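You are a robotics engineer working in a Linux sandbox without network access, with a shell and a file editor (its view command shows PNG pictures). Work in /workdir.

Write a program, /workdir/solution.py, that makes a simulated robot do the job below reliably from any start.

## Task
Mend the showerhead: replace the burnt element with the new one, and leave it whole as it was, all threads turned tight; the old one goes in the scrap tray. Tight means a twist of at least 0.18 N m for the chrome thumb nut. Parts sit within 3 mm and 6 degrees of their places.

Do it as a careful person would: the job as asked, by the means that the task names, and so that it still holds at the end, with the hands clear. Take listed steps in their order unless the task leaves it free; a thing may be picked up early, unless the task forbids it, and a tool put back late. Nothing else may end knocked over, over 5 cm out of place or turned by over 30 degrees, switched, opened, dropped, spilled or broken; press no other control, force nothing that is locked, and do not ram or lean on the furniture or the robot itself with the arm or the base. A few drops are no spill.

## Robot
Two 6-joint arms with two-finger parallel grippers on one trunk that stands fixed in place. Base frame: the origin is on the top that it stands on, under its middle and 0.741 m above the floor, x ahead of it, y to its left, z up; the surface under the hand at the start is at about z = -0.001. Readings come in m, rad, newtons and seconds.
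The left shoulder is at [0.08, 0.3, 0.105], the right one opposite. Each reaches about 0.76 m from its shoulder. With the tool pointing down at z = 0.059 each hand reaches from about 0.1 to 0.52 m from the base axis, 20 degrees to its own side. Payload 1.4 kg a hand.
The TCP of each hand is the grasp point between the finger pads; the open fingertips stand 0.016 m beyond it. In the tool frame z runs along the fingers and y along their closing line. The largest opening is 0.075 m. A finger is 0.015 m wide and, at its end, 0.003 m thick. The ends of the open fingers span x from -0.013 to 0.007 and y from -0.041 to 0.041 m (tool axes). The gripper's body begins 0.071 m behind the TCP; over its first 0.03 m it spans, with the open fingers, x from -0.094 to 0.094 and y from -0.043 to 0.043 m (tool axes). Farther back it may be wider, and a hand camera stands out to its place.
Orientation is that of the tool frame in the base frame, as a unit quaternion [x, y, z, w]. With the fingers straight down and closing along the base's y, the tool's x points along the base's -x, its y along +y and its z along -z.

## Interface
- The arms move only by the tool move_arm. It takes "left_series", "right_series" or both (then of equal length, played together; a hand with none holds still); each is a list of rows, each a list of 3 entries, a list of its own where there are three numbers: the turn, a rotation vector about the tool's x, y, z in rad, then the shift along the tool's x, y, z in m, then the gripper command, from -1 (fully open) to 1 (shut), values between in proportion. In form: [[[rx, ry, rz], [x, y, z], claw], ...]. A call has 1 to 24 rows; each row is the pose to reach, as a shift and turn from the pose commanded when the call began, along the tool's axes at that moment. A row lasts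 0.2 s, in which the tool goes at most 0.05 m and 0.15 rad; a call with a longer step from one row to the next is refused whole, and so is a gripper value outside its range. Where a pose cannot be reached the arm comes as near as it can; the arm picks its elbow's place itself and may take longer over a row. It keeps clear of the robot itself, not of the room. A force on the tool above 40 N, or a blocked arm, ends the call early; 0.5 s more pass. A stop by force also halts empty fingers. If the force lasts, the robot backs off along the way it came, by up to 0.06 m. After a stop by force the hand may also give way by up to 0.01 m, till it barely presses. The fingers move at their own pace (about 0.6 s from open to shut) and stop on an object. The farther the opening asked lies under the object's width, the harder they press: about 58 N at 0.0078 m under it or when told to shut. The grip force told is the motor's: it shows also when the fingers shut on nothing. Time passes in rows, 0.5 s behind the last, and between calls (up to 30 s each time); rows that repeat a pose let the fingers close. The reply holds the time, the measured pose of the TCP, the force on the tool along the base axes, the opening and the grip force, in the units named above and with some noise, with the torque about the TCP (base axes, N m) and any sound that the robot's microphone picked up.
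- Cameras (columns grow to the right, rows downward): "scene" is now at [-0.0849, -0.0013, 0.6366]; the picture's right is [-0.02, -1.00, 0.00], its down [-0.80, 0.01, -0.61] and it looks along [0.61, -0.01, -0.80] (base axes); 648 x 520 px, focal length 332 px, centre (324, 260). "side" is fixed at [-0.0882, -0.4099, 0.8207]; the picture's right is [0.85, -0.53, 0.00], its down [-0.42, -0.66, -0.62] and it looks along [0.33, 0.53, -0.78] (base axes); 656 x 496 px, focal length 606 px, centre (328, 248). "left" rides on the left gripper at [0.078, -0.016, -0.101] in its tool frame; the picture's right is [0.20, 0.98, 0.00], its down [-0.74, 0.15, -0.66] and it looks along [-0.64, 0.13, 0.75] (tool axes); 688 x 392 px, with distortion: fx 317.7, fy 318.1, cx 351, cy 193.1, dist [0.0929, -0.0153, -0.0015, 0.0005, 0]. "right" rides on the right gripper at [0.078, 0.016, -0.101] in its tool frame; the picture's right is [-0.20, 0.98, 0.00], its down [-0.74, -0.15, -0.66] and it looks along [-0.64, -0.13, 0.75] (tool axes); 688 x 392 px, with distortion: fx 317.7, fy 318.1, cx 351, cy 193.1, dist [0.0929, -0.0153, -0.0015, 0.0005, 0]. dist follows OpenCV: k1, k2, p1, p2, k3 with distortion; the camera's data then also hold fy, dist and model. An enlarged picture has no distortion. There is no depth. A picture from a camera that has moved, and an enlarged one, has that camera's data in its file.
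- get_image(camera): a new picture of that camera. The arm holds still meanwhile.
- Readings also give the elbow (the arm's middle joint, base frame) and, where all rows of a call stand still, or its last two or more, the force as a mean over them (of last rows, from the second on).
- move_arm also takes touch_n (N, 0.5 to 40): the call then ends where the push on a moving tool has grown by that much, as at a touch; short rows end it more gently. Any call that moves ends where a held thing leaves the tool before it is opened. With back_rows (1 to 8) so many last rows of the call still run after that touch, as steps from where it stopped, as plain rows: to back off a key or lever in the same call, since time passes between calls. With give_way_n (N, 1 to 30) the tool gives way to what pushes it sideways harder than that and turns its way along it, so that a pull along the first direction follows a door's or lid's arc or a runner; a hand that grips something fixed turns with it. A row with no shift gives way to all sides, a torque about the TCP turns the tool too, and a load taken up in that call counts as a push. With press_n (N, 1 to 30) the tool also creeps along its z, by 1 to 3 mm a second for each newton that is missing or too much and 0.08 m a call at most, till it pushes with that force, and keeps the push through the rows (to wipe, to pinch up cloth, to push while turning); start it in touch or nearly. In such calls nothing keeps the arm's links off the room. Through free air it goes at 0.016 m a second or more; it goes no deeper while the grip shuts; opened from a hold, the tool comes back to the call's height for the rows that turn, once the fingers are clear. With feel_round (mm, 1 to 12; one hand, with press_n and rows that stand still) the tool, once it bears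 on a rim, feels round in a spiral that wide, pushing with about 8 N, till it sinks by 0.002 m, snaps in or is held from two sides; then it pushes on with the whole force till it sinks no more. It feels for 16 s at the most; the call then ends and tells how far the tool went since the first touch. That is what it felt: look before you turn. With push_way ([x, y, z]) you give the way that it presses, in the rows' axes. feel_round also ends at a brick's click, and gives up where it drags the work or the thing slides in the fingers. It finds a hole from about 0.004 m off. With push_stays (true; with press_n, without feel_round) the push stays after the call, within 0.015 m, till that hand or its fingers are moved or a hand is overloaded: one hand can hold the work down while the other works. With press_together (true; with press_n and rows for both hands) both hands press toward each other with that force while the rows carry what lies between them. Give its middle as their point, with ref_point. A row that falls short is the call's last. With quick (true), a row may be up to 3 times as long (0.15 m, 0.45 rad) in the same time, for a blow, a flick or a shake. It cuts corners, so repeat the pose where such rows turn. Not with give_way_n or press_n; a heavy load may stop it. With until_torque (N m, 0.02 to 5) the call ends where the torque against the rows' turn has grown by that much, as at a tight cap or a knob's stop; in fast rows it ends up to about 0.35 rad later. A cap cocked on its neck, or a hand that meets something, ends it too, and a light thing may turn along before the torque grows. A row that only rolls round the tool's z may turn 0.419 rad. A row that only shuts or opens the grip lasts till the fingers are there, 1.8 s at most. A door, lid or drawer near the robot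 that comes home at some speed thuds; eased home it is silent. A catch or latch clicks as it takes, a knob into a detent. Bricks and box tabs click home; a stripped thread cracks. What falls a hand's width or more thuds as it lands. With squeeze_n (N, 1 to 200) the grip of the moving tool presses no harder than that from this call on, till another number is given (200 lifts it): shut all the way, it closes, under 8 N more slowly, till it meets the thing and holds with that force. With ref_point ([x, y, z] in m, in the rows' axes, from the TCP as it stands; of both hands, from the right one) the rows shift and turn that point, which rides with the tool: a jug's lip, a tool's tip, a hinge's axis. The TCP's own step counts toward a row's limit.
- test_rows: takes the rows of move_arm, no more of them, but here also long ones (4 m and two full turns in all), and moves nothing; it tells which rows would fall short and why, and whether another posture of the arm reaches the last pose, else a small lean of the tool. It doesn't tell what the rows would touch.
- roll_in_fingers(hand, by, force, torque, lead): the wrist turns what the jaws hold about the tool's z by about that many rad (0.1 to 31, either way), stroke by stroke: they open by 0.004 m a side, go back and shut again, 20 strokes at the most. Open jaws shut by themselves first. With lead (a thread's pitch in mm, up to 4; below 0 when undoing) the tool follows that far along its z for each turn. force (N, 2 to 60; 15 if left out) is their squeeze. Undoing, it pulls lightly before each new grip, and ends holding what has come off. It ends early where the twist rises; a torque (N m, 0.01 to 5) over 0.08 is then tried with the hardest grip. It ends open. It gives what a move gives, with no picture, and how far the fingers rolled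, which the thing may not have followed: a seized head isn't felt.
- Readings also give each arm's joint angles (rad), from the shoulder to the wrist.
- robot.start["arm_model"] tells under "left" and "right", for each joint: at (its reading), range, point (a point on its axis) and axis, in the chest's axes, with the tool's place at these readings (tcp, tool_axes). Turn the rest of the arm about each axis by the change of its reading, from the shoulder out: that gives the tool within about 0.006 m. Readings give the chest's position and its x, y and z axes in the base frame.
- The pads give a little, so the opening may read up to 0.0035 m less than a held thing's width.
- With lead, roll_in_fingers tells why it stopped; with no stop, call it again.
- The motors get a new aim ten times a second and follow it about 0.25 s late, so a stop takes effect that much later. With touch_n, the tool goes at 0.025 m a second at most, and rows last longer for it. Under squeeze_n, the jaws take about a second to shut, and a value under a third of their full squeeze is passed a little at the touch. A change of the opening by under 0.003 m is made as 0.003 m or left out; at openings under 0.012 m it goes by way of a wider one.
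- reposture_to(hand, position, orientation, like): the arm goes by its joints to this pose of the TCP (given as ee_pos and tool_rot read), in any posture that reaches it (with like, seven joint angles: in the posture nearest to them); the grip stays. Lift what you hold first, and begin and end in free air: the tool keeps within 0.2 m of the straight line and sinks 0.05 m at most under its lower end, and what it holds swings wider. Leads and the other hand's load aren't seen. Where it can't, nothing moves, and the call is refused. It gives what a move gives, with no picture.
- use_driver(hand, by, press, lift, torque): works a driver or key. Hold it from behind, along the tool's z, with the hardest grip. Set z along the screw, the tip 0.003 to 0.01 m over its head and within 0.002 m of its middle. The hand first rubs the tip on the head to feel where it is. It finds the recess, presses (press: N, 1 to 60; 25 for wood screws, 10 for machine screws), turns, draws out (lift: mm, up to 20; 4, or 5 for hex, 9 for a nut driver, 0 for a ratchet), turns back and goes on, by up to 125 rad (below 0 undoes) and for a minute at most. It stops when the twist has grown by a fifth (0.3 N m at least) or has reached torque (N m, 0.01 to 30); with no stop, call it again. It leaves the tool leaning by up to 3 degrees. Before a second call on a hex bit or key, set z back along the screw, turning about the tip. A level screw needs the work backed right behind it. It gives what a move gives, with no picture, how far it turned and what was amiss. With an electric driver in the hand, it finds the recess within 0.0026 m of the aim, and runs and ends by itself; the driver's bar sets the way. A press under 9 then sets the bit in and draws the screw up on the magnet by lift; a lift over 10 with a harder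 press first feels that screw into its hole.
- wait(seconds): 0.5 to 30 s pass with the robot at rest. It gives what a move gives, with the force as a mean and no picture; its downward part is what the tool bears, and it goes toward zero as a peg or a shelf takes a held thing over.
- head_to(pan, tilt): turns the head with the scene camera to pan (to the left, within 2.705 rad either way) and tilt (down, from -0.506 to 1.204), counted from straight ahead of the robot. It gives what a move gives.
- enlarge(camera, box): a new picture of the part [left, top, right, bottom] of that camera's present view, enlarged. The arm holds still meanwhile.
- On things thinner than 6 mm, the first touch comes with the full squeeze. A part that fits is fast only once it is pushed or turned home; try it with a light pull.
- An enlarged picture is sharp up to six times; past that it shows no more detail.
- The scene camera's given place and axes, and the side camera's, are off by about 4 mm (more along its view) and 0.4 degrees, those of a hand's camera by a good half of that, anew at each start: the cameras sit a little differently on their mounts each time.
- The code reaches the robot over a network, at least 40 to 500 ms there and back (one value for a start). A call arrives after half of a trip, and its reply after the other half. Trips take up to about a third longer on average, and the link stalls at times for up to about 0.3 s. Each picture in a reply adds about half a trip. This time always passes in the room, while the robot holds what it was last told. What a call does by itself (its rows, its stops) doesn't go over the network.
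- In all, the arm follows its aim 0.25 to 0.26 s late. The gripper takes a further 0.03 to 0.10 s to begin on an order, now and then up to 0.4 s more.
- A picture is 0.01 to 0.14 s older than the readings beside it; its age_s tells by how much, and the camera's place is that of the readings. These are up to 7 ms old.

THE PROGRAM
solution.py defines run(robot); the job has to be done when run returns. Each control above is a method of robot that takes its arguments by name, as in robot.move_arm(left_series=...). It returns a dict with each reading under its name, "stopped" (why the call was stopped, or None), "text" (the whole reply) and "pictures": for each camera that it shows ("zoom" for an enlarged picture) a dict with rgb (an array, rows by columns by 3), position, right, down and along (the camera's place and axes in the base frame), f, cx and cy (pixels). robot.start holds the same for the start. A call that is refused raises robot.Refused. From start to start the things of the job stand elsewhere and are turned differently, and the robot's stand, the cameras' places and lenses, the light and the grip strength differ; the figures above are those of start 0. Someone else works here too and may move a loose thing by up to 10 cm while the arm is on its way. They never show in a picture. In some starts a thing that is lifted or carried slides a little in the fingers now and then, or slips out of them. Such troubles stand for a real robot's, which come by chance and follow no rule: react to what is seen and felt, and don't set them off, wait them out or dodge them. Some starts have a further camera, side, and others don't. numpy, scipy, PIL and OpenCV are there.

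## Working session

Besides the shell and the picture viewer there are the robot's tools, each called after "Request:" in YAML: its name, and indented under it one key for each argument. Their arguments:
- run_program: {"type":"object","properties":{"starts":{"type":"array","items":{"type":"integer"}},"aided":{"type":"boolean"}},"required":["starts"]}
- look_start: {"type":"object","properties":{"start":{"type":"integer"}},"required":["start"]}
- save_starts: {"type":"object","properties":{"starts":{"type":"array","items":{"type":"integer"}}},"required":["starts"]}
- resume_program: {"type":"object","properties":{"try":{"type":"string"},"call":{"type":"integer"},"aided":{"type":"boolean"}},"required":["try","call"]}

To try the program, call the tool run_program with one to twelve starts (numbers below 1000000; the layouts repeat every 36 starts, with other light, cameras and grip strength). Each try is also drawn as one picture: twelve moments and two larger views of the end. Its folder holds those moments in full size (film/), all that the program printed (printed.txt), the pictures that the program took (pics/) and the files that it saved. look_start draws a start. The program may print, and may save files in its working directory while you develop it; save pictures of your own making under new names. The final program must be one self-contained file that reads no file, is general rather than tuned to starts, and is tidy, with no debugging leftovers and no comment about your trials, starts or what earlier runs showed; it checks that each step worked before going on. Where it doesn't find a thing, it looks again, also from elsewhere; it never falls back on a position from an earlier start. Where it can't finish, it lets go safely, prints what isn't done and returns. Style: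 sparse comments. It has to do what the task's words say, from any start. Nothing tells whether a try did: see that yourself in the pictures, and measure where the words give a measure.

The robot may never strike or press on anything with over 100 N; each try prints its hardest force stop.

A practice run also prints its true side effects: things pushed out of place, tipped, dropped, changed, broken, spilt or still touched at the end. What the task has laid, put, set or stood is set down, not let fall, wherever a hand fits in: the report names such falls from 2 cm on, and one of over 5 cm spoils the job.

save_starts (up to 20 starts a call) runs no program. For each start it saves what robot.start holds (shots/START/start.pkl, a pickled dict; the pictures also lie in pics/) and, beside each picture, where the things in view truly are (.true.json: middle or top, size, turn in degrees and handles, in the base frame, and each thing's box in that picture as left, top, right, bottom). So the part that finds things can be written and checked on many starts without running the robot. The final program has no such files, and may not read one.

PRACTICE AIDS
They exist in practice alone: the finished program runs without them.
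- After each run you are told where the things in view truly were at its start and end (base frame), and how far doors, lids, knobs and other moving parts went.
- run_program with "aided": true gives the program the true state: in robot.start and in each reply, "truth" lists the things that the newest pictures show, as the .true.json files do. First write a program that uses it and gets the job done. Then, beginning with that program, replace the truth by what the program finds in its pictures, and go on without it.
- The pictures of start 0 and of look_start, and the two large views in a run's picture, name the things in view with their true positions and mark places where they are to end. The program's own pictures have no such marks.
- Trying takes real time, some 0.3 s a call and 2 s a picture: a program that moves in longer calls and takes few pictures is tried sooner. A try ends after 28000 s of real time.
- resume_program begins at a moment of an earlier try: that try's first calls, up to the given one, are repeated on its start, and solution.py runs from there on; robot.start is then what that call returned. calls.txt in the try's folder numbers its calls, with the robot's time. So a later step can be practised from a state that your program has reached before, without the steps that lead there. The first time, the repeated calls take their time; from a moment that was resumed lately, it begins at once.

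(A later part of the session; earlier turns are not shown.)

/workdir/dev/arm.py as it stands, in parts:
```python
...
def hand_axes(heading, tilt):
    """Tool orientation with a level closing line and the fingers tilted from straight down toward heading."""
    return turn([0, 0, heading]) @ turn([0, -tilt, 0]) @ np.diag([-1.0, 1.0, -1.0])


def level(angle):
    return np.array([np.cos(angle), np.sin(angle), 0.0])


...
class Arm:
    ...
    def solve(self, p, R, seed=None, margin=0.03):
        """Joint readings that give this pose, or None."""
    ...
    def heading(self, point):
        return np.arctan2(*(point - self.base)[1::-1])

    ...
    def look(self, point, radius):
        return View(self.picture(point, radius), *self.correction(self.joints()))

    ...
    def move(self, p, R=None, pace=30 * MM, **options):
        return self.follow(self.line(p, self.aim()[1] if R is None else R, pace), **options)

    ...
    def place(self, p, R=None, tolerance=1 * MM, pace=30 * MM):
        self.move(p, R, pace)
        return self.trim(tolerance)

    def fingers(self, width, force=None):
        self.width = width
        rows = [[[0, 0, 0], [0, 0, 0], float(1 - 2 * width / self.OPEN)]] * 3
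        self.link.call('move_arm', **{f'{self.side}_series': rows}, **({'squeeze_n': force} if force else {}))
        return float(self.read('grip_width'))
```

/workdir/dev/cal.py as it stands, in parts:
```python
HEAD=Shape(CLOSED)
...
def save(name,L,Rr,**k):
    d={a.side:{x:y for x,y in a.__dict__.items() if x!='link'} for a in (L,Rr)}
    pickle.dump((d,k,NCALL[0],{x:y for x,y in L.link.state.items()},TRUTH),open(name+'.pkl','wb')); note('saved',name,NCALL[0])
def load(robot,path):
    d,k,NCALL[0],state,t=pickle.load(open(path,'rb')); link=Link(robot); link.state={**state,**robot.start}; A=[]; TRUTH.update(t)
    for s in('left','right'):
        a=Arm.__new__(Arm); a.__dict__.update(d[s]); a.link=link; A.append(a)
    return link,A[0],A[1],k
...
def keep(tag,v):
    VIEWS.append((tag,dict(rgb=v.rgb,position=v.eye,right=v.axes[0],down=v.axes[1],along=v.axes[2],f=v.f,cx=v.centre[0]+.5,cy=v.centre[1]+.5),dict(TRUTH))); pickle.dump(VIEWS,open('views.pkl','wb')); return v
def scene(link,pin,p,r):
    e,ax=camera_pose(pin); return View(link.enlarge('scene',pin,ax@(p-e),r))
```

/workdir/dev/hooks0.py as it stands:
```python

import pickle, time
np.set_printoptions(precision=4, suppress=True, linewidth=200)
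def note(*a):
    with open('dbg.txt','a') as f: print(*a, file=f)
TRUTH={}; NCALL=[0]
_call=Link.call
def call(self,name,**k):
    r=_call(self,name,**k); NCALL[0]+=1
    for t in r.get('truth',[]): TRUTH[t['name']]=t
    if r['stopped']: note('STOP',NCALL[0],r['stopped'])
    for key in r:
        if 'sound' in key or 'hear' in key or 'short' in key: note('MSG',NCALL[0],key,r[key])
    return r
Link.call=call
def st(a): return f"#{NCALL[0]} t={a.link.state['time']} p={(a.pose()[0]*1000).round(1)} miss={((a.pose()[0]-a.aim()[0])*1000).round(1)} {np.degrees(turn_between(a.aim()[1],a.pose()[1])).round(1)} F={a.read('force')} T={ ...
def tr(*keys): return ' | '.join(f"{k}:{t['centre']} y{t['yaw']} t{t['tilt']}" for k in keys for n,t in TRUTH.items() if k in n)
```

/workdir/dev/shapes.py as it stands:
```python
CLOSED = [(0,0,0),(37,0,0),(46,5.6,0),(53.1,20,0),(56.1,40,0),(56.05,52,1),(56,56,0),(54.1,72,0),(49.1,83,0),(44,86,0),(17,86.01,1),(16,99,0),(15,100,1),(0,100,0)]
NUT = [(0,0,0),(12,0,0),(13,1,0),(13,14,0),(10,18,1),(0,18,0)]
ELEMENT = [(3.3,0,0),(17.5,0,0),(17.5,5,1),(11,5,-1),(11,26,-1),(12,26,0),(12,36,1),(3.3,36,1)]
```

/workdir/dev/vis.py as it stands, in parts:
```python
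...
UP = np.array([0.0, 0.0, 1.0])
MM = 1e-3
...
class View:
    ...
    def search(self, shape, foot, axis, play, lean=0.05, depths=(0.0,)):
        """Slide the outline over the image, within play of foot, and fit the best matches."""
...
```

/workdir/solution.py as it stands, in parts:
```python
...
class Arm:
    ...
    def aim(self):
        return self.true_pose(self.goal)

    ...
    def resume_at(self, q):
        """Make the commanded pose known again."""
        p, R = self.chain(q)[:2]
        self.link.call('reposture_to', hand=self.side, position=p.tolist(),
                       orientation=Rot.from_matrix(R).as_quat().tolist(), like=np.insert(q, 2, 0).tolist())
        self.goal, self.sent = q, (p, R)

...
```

```bash
cd /workdir && cat dev/e9.py dev/util.py mont.py; ls runs/013_start6 runs/013_start6/pics; cat runs/013_start6/dbg.txt | tail -40
```

```text
def run(robot):
    link,L,Rr,foot=setup(robot); pin=robot.start['pictures']['scene']
    yaw=np.radians(TRUTH['shower head body']['yaw'])
    R=hand_axes(yaw+np.pi,np.radians(40)); hold=foot+.09*level(yaw)+.032*UP
    Rr.move(hold+.08*UP+.02*level(yaw),R); Rr.fingers(.05); Rr.place(hold,R,pace=.015)
    Rr.fingers(0,40)
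    a=np.radians(-55); tilt=np.radians(30)
    def at(h,z): return foot+z*UP-3*MM*level(a+h), hand_axes(a+h,tilt)
    L.move(*at(0,.135)); foot=L.look(foot+.07*UP,.06).search(HEAD,foot,UP,.01,.01)[0]
    L.fingers(.04); L.move(*at(-1,.135)); z=.1195; L.place(*at(-1,z),pace=.01)
    for k in range(40):
        L.fingers(0,200 if k<2 else 30); z+=2/6.283*MM
        L.move(*at(1,z)); z0=L.pose()[0][2]
        if k>10:
            L.move(*at(1,z+.005)); note(k,'pull',round((L.pose()[0][2]-z0)*1000,1),L.read('force')[2],tr('nut','body'))
            if L.pose()[0][2]-z0>.0035: break
            L.move(*at(1,z))
        L.fingers(.038); L.move(*at(-1,z))
    L.move(*at(1,z+.025),pace=.01); L.move(*at(0,z+.025)); note(st(L),tr('nut','body'))
    keep('nut in hand',L.look(foot+.125*UP,.035))
    L.move(*at(0,z+.026))
    save('s1',L,Rr,foot=foot,pin=pin,z=z)
import pickle, json, glob
exec(open('/workdir/dev/base.py').read()); exec(open('/workdir/dev/vis.py').read()); exec(open('/workdir/dev/shapes.py').read())
def draw(v, items, flip=True, S=1):
    im=cv2.resize(v.rgb[...,::-1],None,fx=S,fy=S,interpolation=cv2.INTER_CUBIC).copy()
    for (sh,p,a),col in zip(items,[(0,0,255),(0,255,0),(255,0,255),(0,255,255)]):
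        _,at,_=v.outline(sh,p,a)
        for x,y in (at+.5)*S-.5:
            if abs(x)+abs(y)<1e4: cv2.circle(im,(int(round(x*16)),int(round(y*16))),10,col,-1,cv2.LINE_AA,4)
    return im[::-1,::-1].copy() if flip else im
def tile(ims,cols,out='/workdir/tmp/a.png',S=1):
    h=max(i.shape[0] for i in ims);w=max(i.shape[1] for i in ims)
    M=np.zeros((h*((len(ims)+cols-1)//cols),w*cols,3),np.uint8)
    for k,i in enumerate(ims): M[k//cols*h:k//cols*h+i.shape[0],k%cols*w:k%cols*w+i.shape[1]]=i
    cv2.imwrite(out,cv2.resize(M,None,fx=S,fy=S,interpolation=cv2.INTER_AREA))
def search(v, sh, foot, axis, rad=80, scales=(.9,.95,1,1.05,1.1), top=4):
    D=3
    t=cv2.resize(v.tone,None,fx=1/D,fy=1/D,interpolation=cv2.INTER_AREA)
    gx=cv2.Sobel(t,-1,1,0)/8; gy=cv2.Sobel(t,-1,0,1)/8
    n=rad//D; maps=[]
    for k in range(12):
        c,s=np.cos(k*np.pi/12),np.sin(k*np.pi/12)
        a=((gx*c+gy*s)**2).sum(2); b=((gy*c-gx*s)**2).sum(2)
        maps.append(np.pad(cv2.GaussianBlur((a/(a+9*b+0.04**2)).astype(np.float32),(0,0),1),2*n+1,constant_values=0.15))
    res=[]
    mid=foot+axis*sh.height/2
    for s in scales:
        m=v.eye+(mid-v.eye)*s
        _,at,nm=v.outline(sh,m-axis*sh.height/2,axis,6)
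        ok=v.inside(at,-rad+D); at=np.round((at[ok]+.5)/D-.5).astype(int)+n+1; k=np.round(np.arctan2(nm[ok,1],nm[ok,0])/np.pi*12).astype(int)%12
        sc=sum(maps[kk][y:y+2*n+1,x:x+2*n+1] for (x,y),kk in zip(at,k))/len(k)
        y,x=np.unravel_index(sc.argmax(),sc.shape)
        m2=v.eye+v.rays(v.pixels(m)+D*np.array([x-n,y-n]))*np.linalg.norm(m-v.eye)
        res.append((sc.max(),m2-axis*sh.height/2))
    res.sort(key=lambda r:-r[0])
    return max((v.fit(sh,p,axis,0.01,0.08,8) for _,p in res[:top]),key=lambda r:r[2])
def refine(make, par, sig, obs, iters=8, widths=(10,8,6,4,3,2,1.5,1.5), fixlean=None):
    """make(par)->list of outlines; obs: list of [view, foot, axis]"""
    par=np.array(par,float); p0=par.copy(); sig=np.array(sig,float)*np.ones(len(par))
    for width in widths:
        outs=make(par); sh=Shape(*outs)
        V=np.vstack([np.array(o,float)[:,:2] for o in outs])*MM
        dV=np.stack([(np.vstack([np.array(o,float)[:,:2] for o in make(par+e*.01)])*MM-V)*100 for e in np.eye(len(par))],-1)
        i0=np.arange(len(V)); i1=np.concatenate([np.roll(np.arange(len(o)),-1)+sum(len(x) for x in outs[:k]) for k,o in enumerate(outs)])
        H=np.diag(1/sig**2); g=H@(p0-par); keep=[]
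        for o in obs:
            v,p,a=o[:3]
            pts,at,nm=v.outline(sh,p,a); ok=v.inside(at,4); pts,at,nm=pts[ok],at[ok],nm[ok]
            off,w=v.nearest_edges(at,nm,width); w=w/(1+(off/max(width*.7,1))**2)**2
            slope=np.stack([((v.pixels(pts+1e-6*e)-at)*nm).sum(1) for e in np.eye(3)],1)*1e6
            Jp=np.c_[slope,np.cross(pts-p,slope)]
            h=(pts-p)@a; rad=pts-p-np.outer(h,a); r=np.linalg.norm(rad,axis=1); rad/=r[:,None]+1e-9
            X=np.c_[r,h]; d=V[i1]-V[i0]; t=(((X[:,None]-V[i0])*d).sum(2)/((d*d).sum(1)+1e-18)).clip(0,1)
            k=np.linalg.norm(X[:,None]-V[i0]-t[...,None]*d,axis=2).argmin(1); t=t[np.arange(len(X)),k][:,None,None]
            dX=dV[i0[k]]*(1-t)+dV[i1[k]]*t
            Js=(slope*rad).sum(1)[:,None]*dX[:,0]+(slope@a)[:,None]*dX[:,1]
            ln=o[3] if len(o)>3 else 0.05
            Pp=np.diag(np.r_[[1/.01**2]*3,[1/ln**2]*3])
            A=np.linalg.inv(Jp.T*w@Jp+Pp); B=Jp.T*w@Js; bp=Jp.T*w@off+Pp@np.r_[0,0,0,np.cross(a,UP)]
            H+=Js.T*w@Js-B.T@A@B; g+=Js.T*w@off-B.T@A@bp; keep.append((A,B,bp))
        ds=np.linalg.solve(H,g); par+=ds
        for o,(A,B,bp) in zip(obs,keep):
            st=A@(bp-B@ds); o[1]=o[1]+st[:3]; o[2]=turn(st[3:])@o[2]
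    return par, np.sqrt(np.diag(np.linalg.inv(H)))
def loadpic(f):
    d=json.load(open(f[:-4]+'.json')); d['rgb']=cv2.imread(f)[...,::-1].copy(); return d
import sys, numpy as np
from PIL import Image, ImageDraw
def mont(files, out, cols=2, scale=1.0):
    ims=[Image.open(f).convert('RGB') for f in files]
    ims=[i.resize((int(i.width*scale),int(i.height*scale)), Image.LANCZOS) for i in ims]
    w=max(i.width for i in ims);h=max(i.height for i in ims)
    rows=(len(ims)+cols-1)//cols
    M=Image.new('RGB',(w*cols,h*rows))
    for k,i in enumerate(ims):
        M.paste(i,((k%cols)*w,(k//cols)*h))
        ImageDraw.Draw(M).text(((k%cols)*w+2,(k//cols)*h+2),'/'.join(files[k].split('/')[-3:]).replace('pics/','').replace('.png',''),fill=(255,255,0))
    M.save(out)
if __name__=='__main__':
    mont(sys.argv[4:],sys.argv[1],int(sys.argv[2]),float(sys.argv[3]))
runs/013_start6:
calls.txt
dbg.txt
film
film.png
pics
printed.txt
s1.pkl
solution.py
views.pkl

runs/013_start6/pics:
000_left.json
000_left.png
000_right.json
000_right.png
000_scene.json
000_scene.png
000_side.json
000_side.png
003_zoom.json
003_zoom.png
006_zoom.json
006_zoom.png
008_zoom.json
008_zoom.png
011_zoom.json
011_zoom.png
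013_zoom.json
013_zoom.png
016_zoom.json
016_zoom.png
020_zoom.json
020_zoom.png
022_zoom.json
022_zoom.png
025_zoom.json
025_zoom.png
027_zoom.json
027_zoom.png
030_zoom.json
030_zoom.png
032_zoom.json
032_zoom.png
045_zoom.json
045_zoom.png
170_zoom.json
170_zoom.png
mount 0.7976605257425671 [ 4.3138 -1.5518 -0.291 ]
right cal [ -7.4 -33.1 -14.3] [3.57 3.59] 0.68
right cal [ 1.3  2.9 -2. ] [0.38 0.2 ] 0.75
right cal [ 1.4  1.  -1.3] [0.08 0.31] 0.7
right cal [ 2.9  0.6 -1.7] [ 0.13 -0.1 ] 0.7
right cal [-0.3  1.8 -2.1] [0.02 0.04] 0.68
[ 38.2 -25.5   4.3 -82.   -8.1 -34.6   1.8  -6.9   0.   -0.   -0.    0.   -0.    0.    0.   -0.    1.7   1.7  -1.9]
mount 0.8127809173480003 [-3.1533  0.2205  1.9223]
left cal [-5.1 -0.2 -0.2] [1.29 0.2 ] 0.67
left cal [ 2.3  3.6 -3.1] [ 0.27 -1.36] 0.68
left cal [ 3.7  2.1 -1.3] [-0.16 -0.14] 0.66
left cal [ 0.4  0.3 -1.8] [0.46 0.25] 0.64
left cal [ 2.1  0.4 -2.1] [-0.15  0.1 ] 0.62
[ 35.6 -26.2   3.  -80.6  -8.2 -34.9   1.9  -6.8  10.4 -10.9  12.8 -24.   31.2  16.4   0.8   4.1   2.5   1.   -1.5]
[[ 0.1 -0.6  0.2 -0.9 -0.2]
 [ 0.7  2.2 -1.3 -0.1 -0.6]
 [-0.1  0.1  0.3  0.2  1. ]
 [ 1.5 -1.7  0.2  0.3 -0.4]
 [-1.8  0.4  0.2  0.1  0.1]
 [-0.1  0.   0.2 -0.2  0. ]
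 [-0.4 -0.1  0.1  0.3 -0.8]
 [ 1.7  1.   0.4 -0.6 -0.6]
 [-0.5 -0.5  0.1  1.   0.9]
 [-0.6 -0.6 -0.6 -0.4  0.3]]
11 pull 0.3 -4.3 nut:[0.279, 0.017, 0.11] y178.0 t0 | body:[0.27, -0.01, 0.052] y-109.0 t0
12 pull 0.4 -6.2 nut:[0.279, 0.017, 0.11] y-68.0 t0 | body:[0.27, -0.01, 0.052] y-109.0 t0
13 pull 0.7 -6.0 nut:[0.278, 0.017, 0.11] y46.0 t0 | body:[0.269, -0.009, 0.052] y-109.0 t0
14 pull 0.2 -4.2 nut:[0.279, 0.017, 0.11] y161.0 t0 | body:[0.27, -0.01, 0.052] y-109.0 t0
15 pull 0.1 -4.4 nut:[0.279, 0.017, 0.111] y-84.0 t0 | body:[0.27, -0.01, 0.052] y-109.0 t0
16 pull 0.2 -2.2 nut:[0.279, 0.017, 0.111] y31.0 t0 | body:[0.27, -0.01, 0.052] y-109.0 t0
17 pull 0.6 -5.0 nut:[0.278, 0.017, 0.112] y147.0 t0 | body:[0.269, -0.009, 0.052] y-108.0 t0
18 pull 6.3 -0.9 nut:[0.278, 0.017, 0.118] y-99.0 t1 | body:[0.269, -0.009, 0.052] y-108.0 t0
#133 t=391.4 p=[277.8  18.1 144.1] miss=[-4.5 -0.1 -1.8] [0.4 0.3 0. ] F=[-1.1  1.2 -1.4] T=[-0.01 -0.01  0.  ] w=0.0246 gf=30.1 nut:[0.274, 0.016, 0.138] y-157.0 t1 | body:[0.269, -0.009, 0.052] y-109.0 t0
saved s1 135
```

View /workdir/runs/013_start6/film.png

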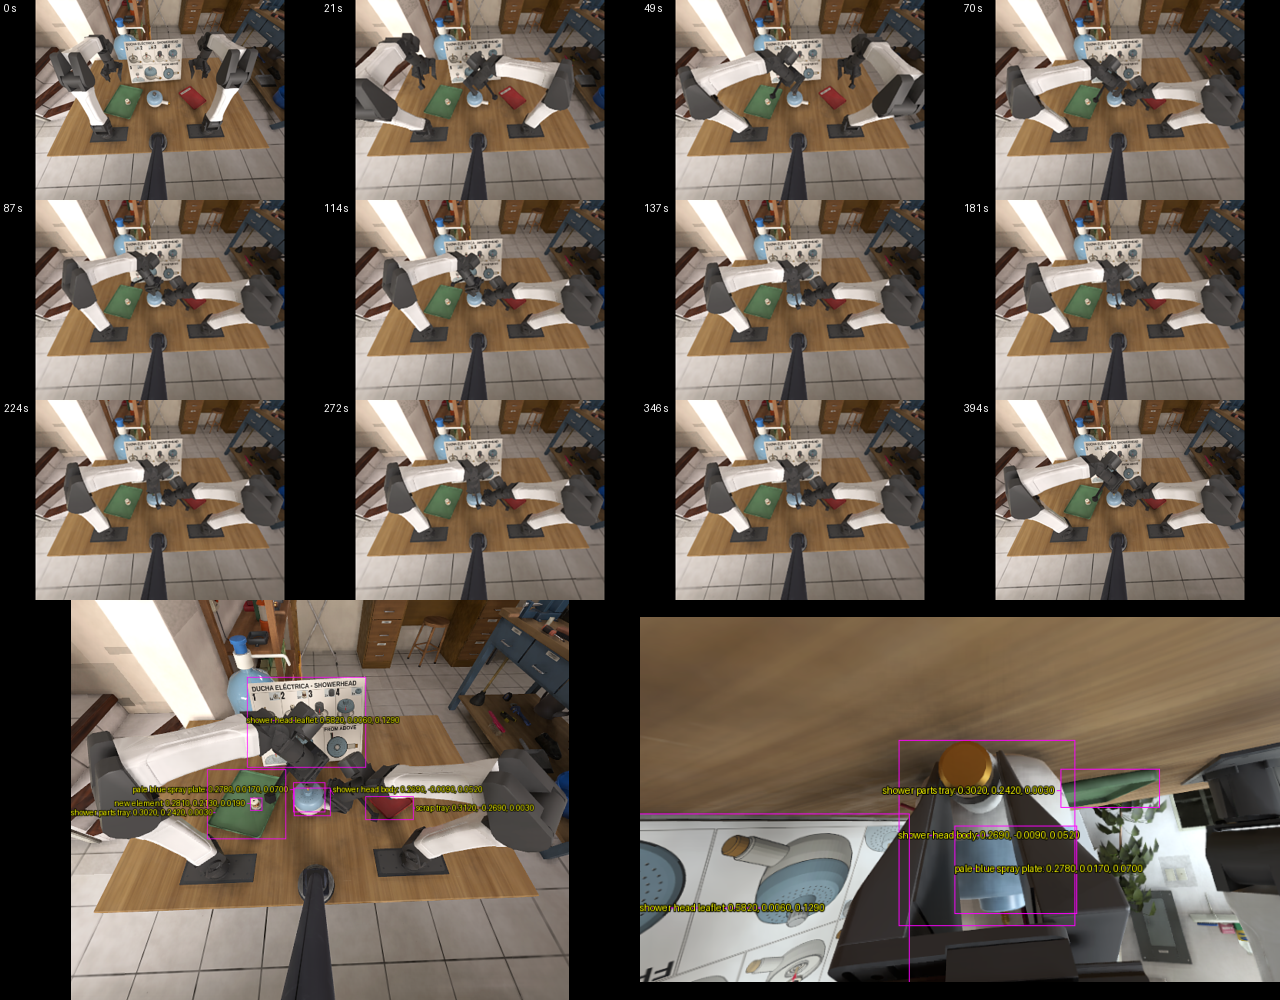

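```bash
cd /workdir && cat shots/6/pics/000_scene.true.json | head -80; tail -5 runs/013_start6/calls.txt
```

```text
{"time_s": 0.0, "things": [{"name": "shower head body", "centre": [0.273, -0.012, 0.052], "size": [0.168, 0.112, 0.111], "yaw": -106.0, "tilt": 0, "foot_top_z": [-0.003, 0.108], "box": [291, 260, 351, 279]}, {"name": "pale blue spray plate", "centre": [0.281, 0.015, 0.07], "size": [0.112, 0.112, 0.054], "yaw": -106.0, "tilt": 0, "foot_top_z": [0.043, 0.097], "box": [290, 234, 331, 274]}, {"name": "new element", "centre": [0.281, 0.213, 0.019], "size": [0.037, 0.035, 0.036], "yaw": 70.0, "tilt": 0, "foot_top_z": [0.001, 0.037], "box": [233, 257, 248, 273]}, {"name": "chrome thumb nut", "centre": [0.281, 0.015, 0.106], "size": [0.026, 0.026, 0.018], "yaw": -106.0, "tilt": 0, "foot_top_z": [0.097, 0.115], "box": [304, 239, 315, 250]}, {"name": "scrap tray inside", "top": [0.312, -0.269, 0.001], "size": [0.12, 0.17], "yaw": -58.0}, {"name": "scrap tray", "centre": [0.312, -0.269, 0.003], "size": [0.13, 0.18, 0.013], "yaw": -58.0, "tilt": 0, "foot_top_z": [-0.003, 0.01], "box": [372, 223, 445, 285]}, {"name": "shower parts tray", "centre": [0.302, 0.242, 0.003], "size": [0.2, 0.26, 0.013], "yaw": -107.0, "tilt": 0, "foot_top_z": [-0.003, 0.01], "box": [177, 220, 279, 310]}, {"name": "shower head leaflet", "centre": [0.582, 0.006, 0.129], "size": [0.42, 0.193, 0.265], "yaw": -86.0, "tilt": 0, "foot_top_z": [-0.003, 0.262], "box": [229, 100, 383, 217]}]}131 385.3 s move_arm
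132 387.6 s move_arm
133 391.4 s move_arm
134 391.7 s enlarge
135 393.8 s move_arm
```

```bash
cd /workdir && cat > dev/e10.py <<'EOF'

def run(robot):
    link,L,Rr,k=load(robot,'/workdir/runs/013_start6/s1.pkl'); foot=k['foot']; pin=k['pin']
    note(L.drag*1000, foot)
    L.drag=np.array([-L.FRICTION,L.FRICTION])
    tilt=np.radians(30)
    def at(p,z,a=None):
        a=L.heading(p) if a is None else a
        return np.r_[p[:2],foot[2]+z]-3*MM*level(a), hand_axes(a,tilt)
    spot=np.array([.358,.152,0])
    L.move(*at(foot,.16)); L.move(*at(spot,.15)); L.move(*at(spot,.04)); note(st(L),tr('nut'))
    L.move(*at(spot,.0235),pace=.005); note(st(L),tr('nut'))
    L.fingers(.04); note(st(L),tr('nut'))
    keep('nut down',L.look(np.r_[spot[:2],foot[2]+.013],.035))
    L.move(*at(spot,.06)); keep('nut down2',L.look(np.r_[spot[:2],foot[2]+.013],.035))
    L.move(*at(spot,.15)); L.move(*at(foot,.15))
    v=keep('no nut',L.look(foot+.07*UP,.06)); f,a,sc=v.search(HEAD,foot,UP,.01,.01); note('head',f,a,sc); foot=np.r_[f[:2],foot[2]]
    keep('stud tip',L.look(foot+.105*UP,.025))
    L.fingers(.05); L.move(*at(foot,.125)); L.place(*at(foot,.1055),pace=.01); note(st(L),tr('plate'))
    keep('boss',L.look(foot+.095*UP,.04))
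    L.fingers(0,30); note(st(L),tr('plate','body'))
    for z in (.108,.112,.12,.14,.17,.19):
        L.move(*at(foot,z),pace=.01); note(st(L),tr('plate','body'))
    keep('plate held',L.look(foot+.15*UP,.09))
    keep('plate held scene',scene(link,pin,foot+.1*UP,.11))
    spot=np.array([.375,.26,0])
    L.move(*at(spot,.19)); L.move(*at(spot,.08)); note(st(L),tr('plate'))
    L.move(*at(spot,.0635),pace=.005); note(st(L),tr('plate'))
    L.fingers(.05); L.move(*at(spot,.12)); keep('plate down',L.look(np.r_[spot[:2],.03],.07)); note(tr('plate'))
    L.move(*at(spot,.16)); L.move(*at(foot,.16))
    for da,dist,z,t in [(0,.19,.24,28),(.5,.2,.13,50),(-.4,.14,.21,30),(0,.125,.185,30)]:
        a=L.heading(foot)+da; R=hand_axes(a,np.radians(t)); p=foot-dist*level(a)+z*UP-R@L.eye
        if L.solve(p,R) is None: continue
        L.move(p,R); keep('cup on body',L.look(foot+.06*UP,.065))
    L.move(*at(foot,.16))
    for t in TRUTH.values(): note(t)
    save('s2',L,Rr,foot=foot,pin=pin)
EOF
cat > mk.sh <<'EOF'
cd /workdir; cat dev/vis.py dev/shapes.py dev/arm.py dev/hooks0.py dev/cal.py dev/$1.py > solution.py
EOF
cat > showviews.py <<'EOF'
import sys,pickle,cv2,numpy as np
V=pickle.load(open(sys.argv[1]+'/views.pkl','rb')); cols=int(sys.argv[2]); S=float(sys.argv[3])
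idx=eval(sys.argv[4]) if len(sys.argv)>4 else range(len(V))
ims=[]
for i in idx:
    tag,p,_=V[i]; im=p['rgb'][...,::-1]
    if p['down'][2]>0: im=im[::-1,::-1]
    im=cv2.resize(im,None,fx=S*640/im.shape[1],fy=S*640/im.shape[1],interpolation=cv2.INTER_AREA); cv2.putText(im,f'{i} {tag}',(3,14),0,.45,(0,255,255),1); ims.append(im)
h=max(i.shape[0] for i in ims);w=max(i.shape[1] for i in ims)
rows=[ims[i:i+cols] for i in range(0,len(ims),cols)]
out=[]
for r in rows:
    h=max(i.shape[0] for i in r); M=np.zeros((h,w*cols,3),np.uint8)
    for k,i in enumerate(r): M[:i.shape[0],k*w:k*w+i.shape[1]]=i
    out.append(M)
cv2.imwrite('/workdir/tmp/a.png',np.vstack(out))
EOF
sh mk.sh e10
```

```text
(no output)
```

Request:
resume_program:
  try: "013_start6"
  call: 135
  aided: true

```text
start 6: the program ran to its end; ended at 481 s after 47 calls; force stops 0; side effects: sh body is still touched; picture: runs/014_start6/film.png
truly, at the start (base frame, m): shower head body middle [0.273, -0.012, 0.052], turned -106.0 degrees; pale blue spray plate middle [0.281, 0.015, 0.07], turned -106.0 degrees; new element middle [0.281, 0.213, 0.019], turned 70.0 degrees; chrome thumb nut middle [0.281, 0.015, 0.106], turned -106.0 degrees; scrap tray inside top [0.312, -0.269, 0.001], turned -58.0 degrees; scrap tray middle [0.312, -0.269, 0.003], turned -58.0 degrees; shower parts tray middle [0.302, 0.242, 0.003], turned -107.0 degrees; shower head leaflet middle [0.582, 0.006, 0.129], turned -86.0 degrees
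truly, at the end (base frame, m): shower head body middle [0.27, -0.009, 0.052], turned -109.0 degrees; grey heating chamber middle [0.279, 0.017, 0.058], turned -109.0 degrees; pale blue spray plate middle [0.368, 0.255, 0.028], turned -65.0 degrees; new element middle [0.281, 0.213, 0.019], turned 70.0 degrees; chrome thumb nut middle [0.35, 0.151, 0.01], turned -130.0 degrees; scrap tray middle [0.312, -0.269, 0.003], turned -58.0 degrees; shower parts tray middle [0.302, 0.242, 0.003], turned -107.0 degrees; shower head leaflet middle [0.582, 0.006, 0.129], turned -86.0 degrees
```

```bash
cd /workdir && cat runs/014_start6/dbg.txt; python3 showviews.py runs/014_start6 3 0.8
```

```text
[[ -9.2119 -23.4032 -25.0579 -25.     -21.5173 -16.    ]
 [  8.1341  24.7792  17.5831  25.      21.      16.    ]] [ 0.284   0.0158 -0.0047]
#138 t=401.3 p=[351.8 153.1  32.3] miss=[-3.5 -0.2 -3. ] [ 0.3  0.5 -0.3] F=[-0.1  0.  -0.6] T=[0.02 0.01 0.  ] w=0.0246 gf=29.6 nut:[0.35, 0.151, 0.027] y-129.0 t1
#139 t=403.9 p=[353.  152.8  15.4] miss=[-2.3 -0.5 -3.4] [ 0.2  0.1 -0.3] F=[ 0.3 -0.1 -0.5] T=[ 0.   -0.02 -0.03] w=0.0246 gf=29.7 nut:[0.351, 0.151, 0.01] y-130.0 t3
#140 t=405.4 p=[353.3 153.3  15.4] miss=[-2.   0.  -3.4] [ 0.3  0.  -0.1] F=[-0.7  1.5 -1.6] T=[-0.02 -0.04 -0.02] w=0.0395 gf=0.1 nut:[0.35, 0.151, 0.01] y-130.0 t0
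head [ 0.281   0.0183 -0.0046] [-0.0011  0.0017  1.    ] 0.7539038013008682
#155 t=430.4 p=[279.1  20.3 100.5] miss=[-0.  -0.4 -0.3] [-0.1 -0.2  0.1] F=[ 1.  -0.4  0.4] T=[-0.02 -0.01  0.  ] w=0.0496 gf=0.0 plate:[0.279, 0.017, 0.07] y-109.0 t0
#157 t=432.9 p=[279.   20.3 100.5] miss=[-0.1 -0.4 -0.3] [-0.1 -0.2  0.1] F=[ 0.5 -0.8 -0.1] T=[ 0.   -0.02  0.02] w=0.0302 gf=29.8 plate:[0.279, 0.017, 0.07] y-109.0 t0 | body:[0.27, -0.009, 0.052] y-109.0 t0
#158 t=434.9 p=[278.7  21.3 100.9] miss=[-0.4  0.6 -2.4] [ 0.1 -0.1  0.2] F=[ 0.9 -1.  -0.9] T=[0.   0.   0.01] w=0.0302 gf=29.7 plate:[0.278, 0.018, 0.07] y-109.0 t0 | body:[0.27, -0.009, 0.052] y-109.0 t0
#159 t=436.9 p=[278.6  21.2 103.9] miss=[-0.6  0.5 -3.4] [0.2 0.  0.1] F=[ 1.2 -0.2 -0.3] T=[0.05 0.01 0.02] w=0.0302 gf=29.8 plate:[0.278, 0.018, 0.073] y-109.0 t0 | body:[0.27, -0.009, 0.052] y-109.0 t0
#160 t=438.9 p=[278.7  21.1 109.6] miss=[-0.4  0.4 -5.7] [0.3 0.1 0.1] F=[ 1.2 -0.2 -1. ] T=[-0.01  0.   -0.04] w=0.0302 gf=29.7 plate:[0.278, 0.018, 0.078] y-109.0 t0 | body:[0.27, -0.009, 0.052] y-109.0 t0
#161 t=441.2 p=[276.9  23.5 129.5] miss=[-2.2  2.8 -5.9] [0.8 0.7 0.1] F=[ 0.3 -0.2 -1.7] T=[-0.02 -0.05  0.  ] w=0.0302 gf=30.4 plate:[0.276, 0.021, 0.098] y-109.0 t1 | body:[0.27, -0.009, 0.052] y-109.0 t0
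#162 t=443.8 p=[277.5  23.6 158.3] miss=[-1.7  2.9 -7.1] [1.  0.7 0.1] F=[-0.8  0.6 -1.4] T=[ 0.01 -0.01  0.  ] w=0.0302 gf=29.8 plate:[0.276, 0.021, 0.127] y-109.0 t1 | body:[0.27, -0.009, 0.052] y-109.0 t0
#163 t=446.2 p=[277.7  23.1 178.5] miss=[-1.4  2.5 -6.8] [0.9 0.6 0.1] F=[ 0.1  0.1 -1.8] T=[ 0.   -0.02 -0.02] w=0.0302 gf=29.8 plate:[0.276, 0.02, 0.147] y-109.0 t1 | body:[0.27, -0.009, 0.052] y-109.0 t0
#167 t=453.1 p=[367.1 258.4  71.1] miss=[-4.9 -2.  -4.2] [-0.1  0.7 -0.1] F=[ 0.9  0.8 -0.9] T=[-0.01  0.01 -0.01] w=0.0302 gf=30.0 plate:[0.367, 0.256, 0.041] y-65.0 t1
#168 t=455.7 p=[368.1 257.9  58.1] miss=[-3.9 -2.5 -0.7] [-0.1  0.9 -0.2] F=[ 1.4 -0.4 -0.1] T=[-0.01  0.06  0.03] w=0.0302 gf=29.9 plate:[0.368, 0.256, 0.029] y-65.0 t1
plate:[0.368, 0.255, 0.028] y-65.0 t0
{'name': 'shower head body', 'centre': [0.27, -0.009, 0.052], 'size': [0.168, 0.112, 0.111], 'yaw': -109.0, 'tilt': 0, 'foot_top_z': [-0.003, 0.108]}
{'name': 'pale blue spray plate', 'centre': [0.368, 0.255, 0.028], 'size': [0.112, 0.112, 0.054], 'yaw': -65.0, 'tilt': 0, 'foot_top_z': [0.001, 0.055]}
{'name': 'new element', 'centre': [0.281, 0.213, 0.019], 'size': [0.037, 0.035, 0.036], 'yaw': 70.0, 'tilt': 0, 'foot_top_z': [0.001, 0.037]}
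{'name': 'chrome thumb nut', 'centre': [0.35, 0.151, 0.01], 'size': [0.026, 0.026, 0.018], 'yaw': -130.0, 'tilt': 0, 'foot_top_z': [0.001, 0.019]}
{'name': 'scrap tray inside', 'top': [0.312, -0.269, 0.001], 'size': [0.12, 0.17], 'yaw': -58.0}
{'name': 'scrap tray', 'centre': [0.312, -0.269, 0.003], 'size': [0.13, 0.18, 0.013], 'yaw': -58.0, 'tilt': 0, 'foot_top_z': [-0.003, 0.01]}
{'name': 'shower parts tray', 'centre': [0.302, 0.242, 0.003], 'size': [0.2, 0.26, 0.013], 'yaw': -107.0, 'tilt': 0, 'foot_top_z': [-0.003, 0.01]}
{'name': 'shower head leaflet', 'centre': [0.582, 0.006, 0.129], 'size': [0.42, 0.193, 0.265], 'yaw': -86.0, 'tilt': 0, 'foot_top_z': [-0.003, 0.262]}
{'name': 'grey heating chamber', 'centre': [0.279, 0.017, 0.058], 'size': [0.054, 0.054, 0.042], 'yaw': -109.0, 'tilt': 0, 'foot_top_z': [0.037, 0.079]}
saved s2 182
```

View /workdir/tmp/a.png

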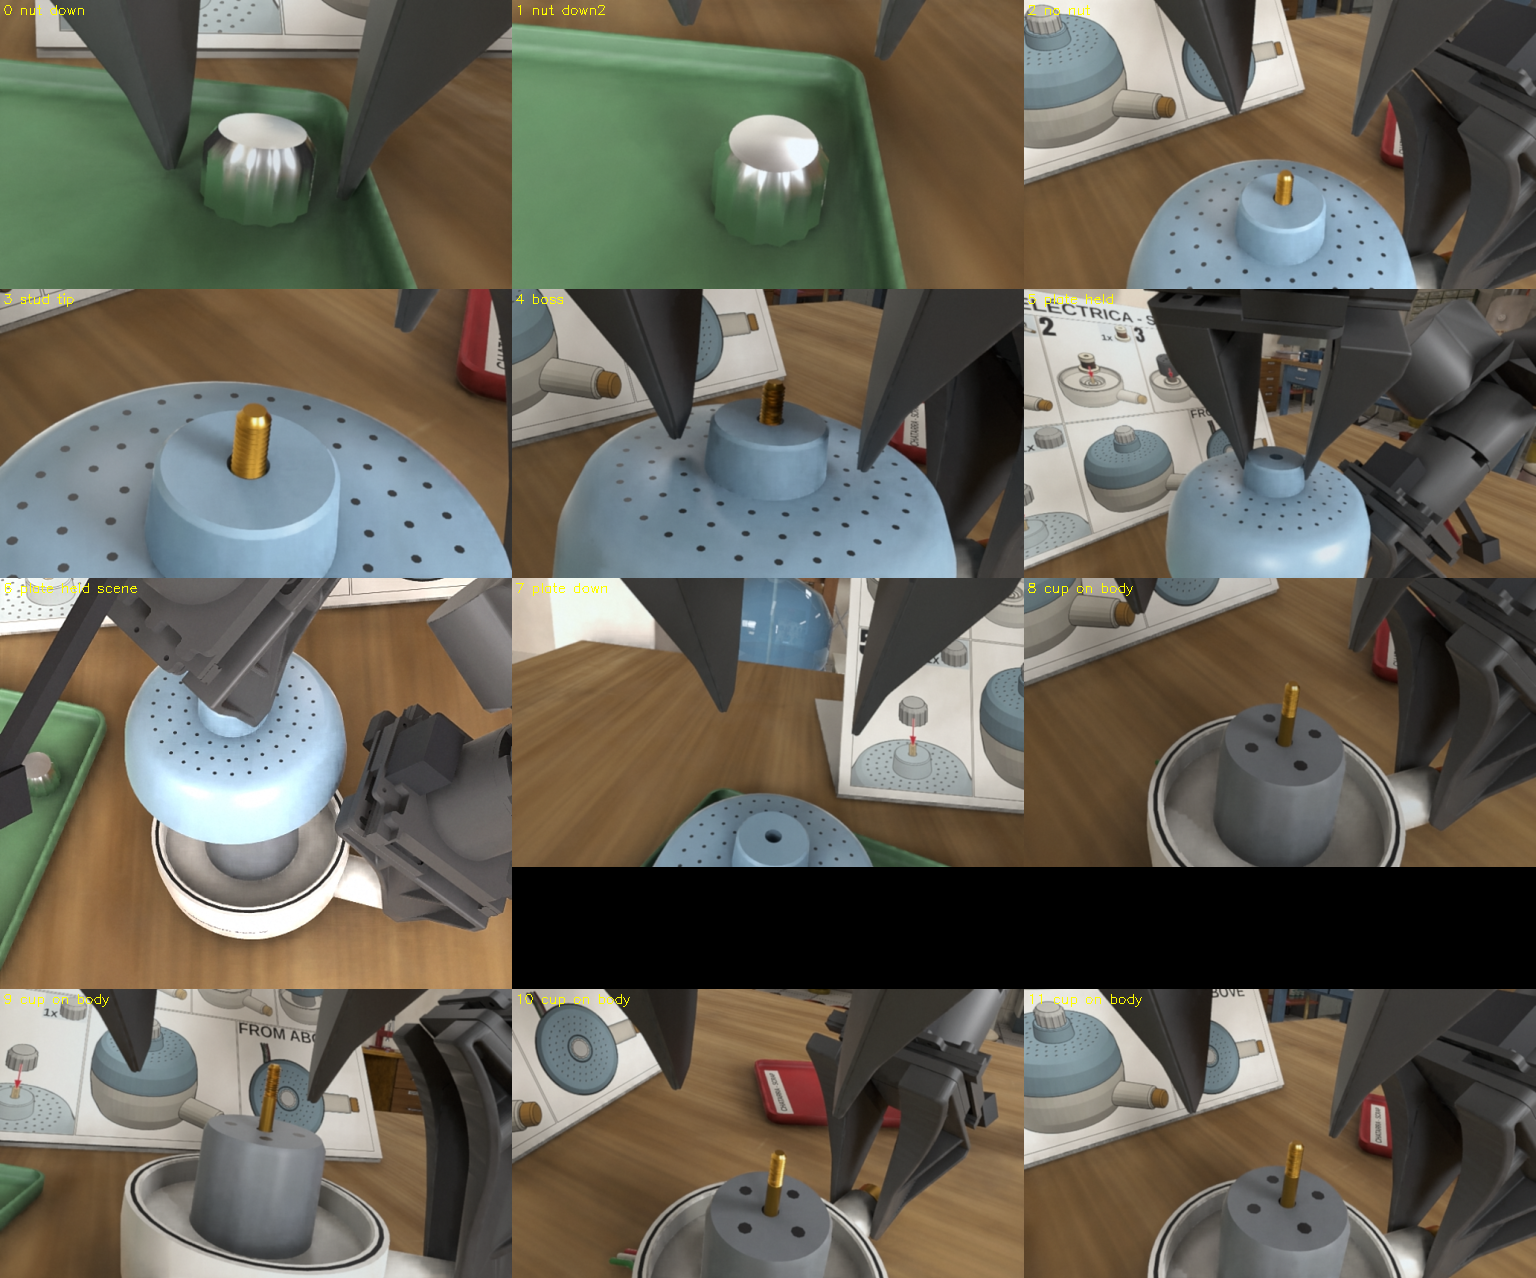

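```bash
cd /workdir
cat > dev/e11.py <<'EOF'

def run(robot):
    link,L,Rr,k=load(robot,'/workdir/runs/014_start6/s2.pkl'); foot=k['foot']; pin=k['pin']
    note(L.drag*1000, foot)
    L.drag=np.array([-L.FRICTION,L.FRICTION])
    tilt=np.radians(30)
    def at(p,z,a=None):
        a=L.heading(p) if a is None else a
        return np.r_[p[:2],foot[2]+z]-3*MM*level(a), hand_axes(a,tilt)
    def cam(arm,a,dist,z,t):
        R=hand_axes(a,np.radians(t)); return foot-dist*level(a)+z*UP-R@arm.eye,R
    spot=np.array([.269,.304,0])
    for i in range(2):
        L.move(*at(spot,.15)); note(st(L)); L.move(*at(foot,.15)); note(st(L))
        L.resume_at(L.goal)
    L.move(*at(spot,.15))
    Rr.fingers(.05); p,R=Rr.aim(); Rr.move(p+.08*UP+.02*level(np.radians(-109))); Rr.fingers(.075); note(tr('body'))
    obs=cam(Rr,Rr.heading(foot),.2,.17,35)
    Rr.move(*obs); keep('R cup',Rr.look(foot+.06*UP,.065))
    L.fingers(.072); L.move(*at(foot,.14)); L.place(*at(foot,.086),pace=.01); note(st(L),tr('chamber'))
    keep('cup pre',L.look(foot+.075*UP,.05)); keep('R cup pre',Rr.look(foot+.08*UP,.065))
    L.fingers(0,25); note(st(L),tr('chamber','body'))
    for z in (.09,.10,.13,.17):
        L.move(*at(foot,z),pace=.01); note(st(L),tr('chamber','body','burnt'))
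    keep('cup held',L.look(foot+.14*UP,.06)); keep('R cup held',Rr.look(foot+.11*UP,.07))
    L.move(*at(spot,.17)); L.move(*at(spot,.065)); note(st(L),tr('chamber'))
    L.move(*at(spot,.051),pace=.005); note(st(L),tr('chamber'))
    L.fingers(.072); L.move(*at(spot,.1)); keep('cup down',L.look(np.r_[spot[:2],.02],.045)); note(tr('chamber'))
    L.move(*at(spot,.16)); 
    keep('R burnt',Rr.look(foot+.06*UP,.065)); keep('scene',scene(link,pin,foot+.05*UP,.07))
    L.move(*at(foot,.16))
    for da,dist,z,t in [(0,.19,.22,22),(.5,.2,.13,45),(-.4,.16,.19,25),(0,.14,.19,20)]:
        p,R=cam(L,L.heading(foot)+da,dist,z,t)
        if L.solve(p,R) is None: continue
        L.move(p,R); keep('burnt on body',L.look(foot+.06*UP,.06))
    L.move(*at(foot,.16))
    for t in TRUTH.values(): note(t)
    save('s3',L,Rr,foot=foot,pin=pin)
EOF
sh mk.sh e11
```

```text
(no output)
```

Request:
resume_program:
  try: "014_start6"
  call: 182
  aided: true

```text
start 6: the program ran to its end; ended at 567 s after 45 calls; force stops 0; side effects: none; picture: runs/015_start6/film.png
truly, at the start (base frame, m): shower head body middle [0.273, -0.012, 0.052], turned -106.0 degrees; pale blue spray plate middle [0.281, 0.015, 0.07], turned -106.0 degrees; new element middle [0.281, 0.213, 0.019], turned 70.0 degrees; chrome thumb nut middle [0.281, 0.015, 0.106], turned -106.0 degrees; scrap tray inside top [0.312, -0.269, 0.001], turned -58.0 degrees; scrap tray middle [0.312, -0.269, 0.003], turned -58.0 degrees; shower parts tray middle [0.302, 0.242, 0.003], turned -107.0 degrees; shower head leaflet middle [0.582, 0.006, 0.129], turned -86.0 degrees
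truly, at the end (base frame, m): shower head body middle [0.27, 0.004, 0.052], turned -106.0 degrees; grey heating chamber middle [0.27, 0.3, 0.022], turned -57.0 degrees; pale blue spray plate middle [0.366, 0.256, 0.028], turned -65.0 degrees; new element middle [0.281, 0.213, 0.019], turned 70.0 degrees; chrome thumb nut middle [0.351, 0.151, 0.01], turned -129.0 degrees; burnt element middle [0.278, 0.031, 0.055], turned -106.0 degrees; scrap tray inside top [0.312, -0.269, 0.001], turned -58.0 degrees; scrap tray middle [0.312, -0.269, 0.003], turned -58.0 degrees; shower parts tray middle [0.302, 0.242, 0.003], turned -107.0 degrees; shower head leaflet middle [0.582, 0.006, 0.129], turned -86.0 degrees
```

```bash
cd /workdir && cat runs/015_start6/dbg.txt | grep -v "tray\|leaflet"; python3 showviews.py runs/015_start6 3 0.8
```

```text
[[ -7.     -26.4929 -18.     -20.821  -21.9945 -16.    ]
 [  7.      22.      18.      23.1274  18.8109  16.    ]] [ 0.281   0.0183 -0.0047]
#183 t=484.6 p=[264.6 303.4 143.4] miss=[-1.4 -0.5 -1.9] [-0.1  0.2 -0.2] F=[-1.3 -0.7 -1. ] T=[0.   0.04 0.01] w=0.0502 gf=0.0
#184 t=488.4 p=[277.1  19.7 138.5] miss=[-2.1 -1.  -6.8] [ 0.3  0.2 -0.1] F=[ 0.7 -0.5 -0.9] T=[-0.01 -0.02  0.  ] w=0.0502 gf=0.2
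#186 t=493.1 p=[262.5 303.9 147.4] miss=[-3.5 -0.   2.1] [ 0.  -0.2 -0.3] F=[-0.6 -0.1  0.2] T=[0.04 0.02 0.  ] w=0.0502 gf=0.0
#187 t=496.9 p=[277.5  17.7 141.4] miss=[-1.7 -2.9 -3.9] [0.2 0.1 0.2] F=[ 0.5 -0.3 -0.3] T=[0.02 0.   0.01] w=0.0502 gf=0.1
body:[0.27, -0.01, 0.052] y-109.0 t0
#199 t=522.5 p=[279.4  21.1  80.9] miss=[ 0.3  0.5 -0.4] [0.1 0.1 0.6] F=[-0.4 -0.2  0.2] T=[0.02 0.   0.  ] w=0.0722 gf=0.0 chamber:[0.279, 0.017, 0.058] y-109.0 t0
#202 t=525.4 p=[279.6  21.2  80.9] miss=[ 0.5  0.6 -0.4] [0.1 0.1 0.7] F=[-0.3 -0.4 -0.4] T=[ 0.05 -0.02  0.01] w=0.053 gf=21.7 chamber:[0.28, 0.017, 0.058] y-109.0 t0 | body:[0.27, -0.01, 0.052] y-109.0 t0
#203 t=527.4 p=[279.   21.7  83.3] miss=[-0.2  1.  -2. ] [0.3 0.3 0.6] F=[ 0.7  0.5 -1. ] T=[ 0.02  0.04 -0.01] w=0.053 gf=21.6 chamber:[0.279, 0.018, 0.06] y-109.0 t0 | body:[0.27, -0.009, 0.052] y-109.0 t0
#204 t=529.6 p=[279.1  21.9  91.8] miss=[-0.   1.3 -3.5] [0.6 0.5 0.6] F=[ 0.6 -1.1 -0.2] T=[0.05 0.   0.  ] w=0.053 gf=21.0 chamber:[0.279, 0.018, 0.069] y-109.0 t1 | body:[0.27, -0.009, 0.052] y-109.0 t0
#205 t=532.2 p=[276.3  27.9 116.2] miss=[-2.9  7.3 -9.1] [1.6 1.2 0.8] F=[ 2.1  0.7 -1.5] T=[-0.04  0.25  0.09] w=0.053 gf=20.9 chamber:[0.276, 0.025, 0.093] y-108.0 t2 | body:[0.27, -0.009, 0.052] y-109.0 t0
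#206 t=534.9 p=[272.8  40.1 140.6] miss=[ -6.4  19.5 -24.8] [6.  3.3 1.5] F=[-0.4  2.9 -7.7] T=[-0.09  0.13  0.09] w=0.053 gf=21.4 chamber:[0.272, 0.039, 0.116] y-108.0 t7 | body:[0.268, -0.004, 0.052] y-108.0 t0
#210 t=541.3 p=[263.1 302.4  83.7] miss=[-2.9 -1.5 23.4] [-0.2 -0.4 -0.4] F=[ 1.6 -0.2  1. ] T=[-0.02  0.04  0.02] w=0.053 gf=21.2 chamber:[0.266, 0.301, 0.061] y-57.0 t4
#211 t=542.3 p=[264.9 302.5  84.5] miss=[-1.1 -1.5 38.1] [-0.2 -0.9 -0.3] F=[1.7 0.1 1.8] T=[-0.01  0.04 -0.04] w=0.053 gf=22.0 chamber:[0.268, 0.301, 0.062] y-57.0 t4
chamber:[0.27, 0.3, 0.022] y-57.0 t0
{'name': 'shower head body', 'centre': [0.27, 0.004, 0.052], 'size': [0.168, 0.112, 0.111], 'yaw': -106.0, 'tilt': 0, 'foot_top_z': [-0.003, 0.108]}
{'name': 'pale blue spray plate', 'centre': [0.366, 0.256, 0.028], 'size': [0.112, 0.112, 0.054], 'yaw': -65.0, 'tilt': 0, 'foot_top_z': [0.001, 0.055]}
{'name': 'new element', 'centre': [0.281, 0.213, 0.019], 'size': [0.037, 0.035, 0.036], 'yaw': 70.0, 'tilt': 0, 'foot_top_z': [0.001, 0.037]}
{'name': 'chrome thumb nut', 'centre': [0.351, 0.151, 0.01], 'size': [0.026, 0.026, 0.018], 'yaw': -129.0, 'tilt': 0, 'foot_top_z': [0.001, 0.019]}
{'name': 'grey heating chamber', 'centre': [0.27, 0.3, 0.022], 'size': [0.054, 0.054, 0.042], 'yaw': -57.0, 'tilt': 0, 'foot_top_z': [0.001, 0.043]}
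{'name': 'burnt element', 'centre': [0.278, 0.031, 0.055], 'size': [0.037, 0.035, 0.036], 'yaw': -106.0, 'tilt': 0, 'foot_top_z': [0.037, 0.073]}
saved s3 227
```

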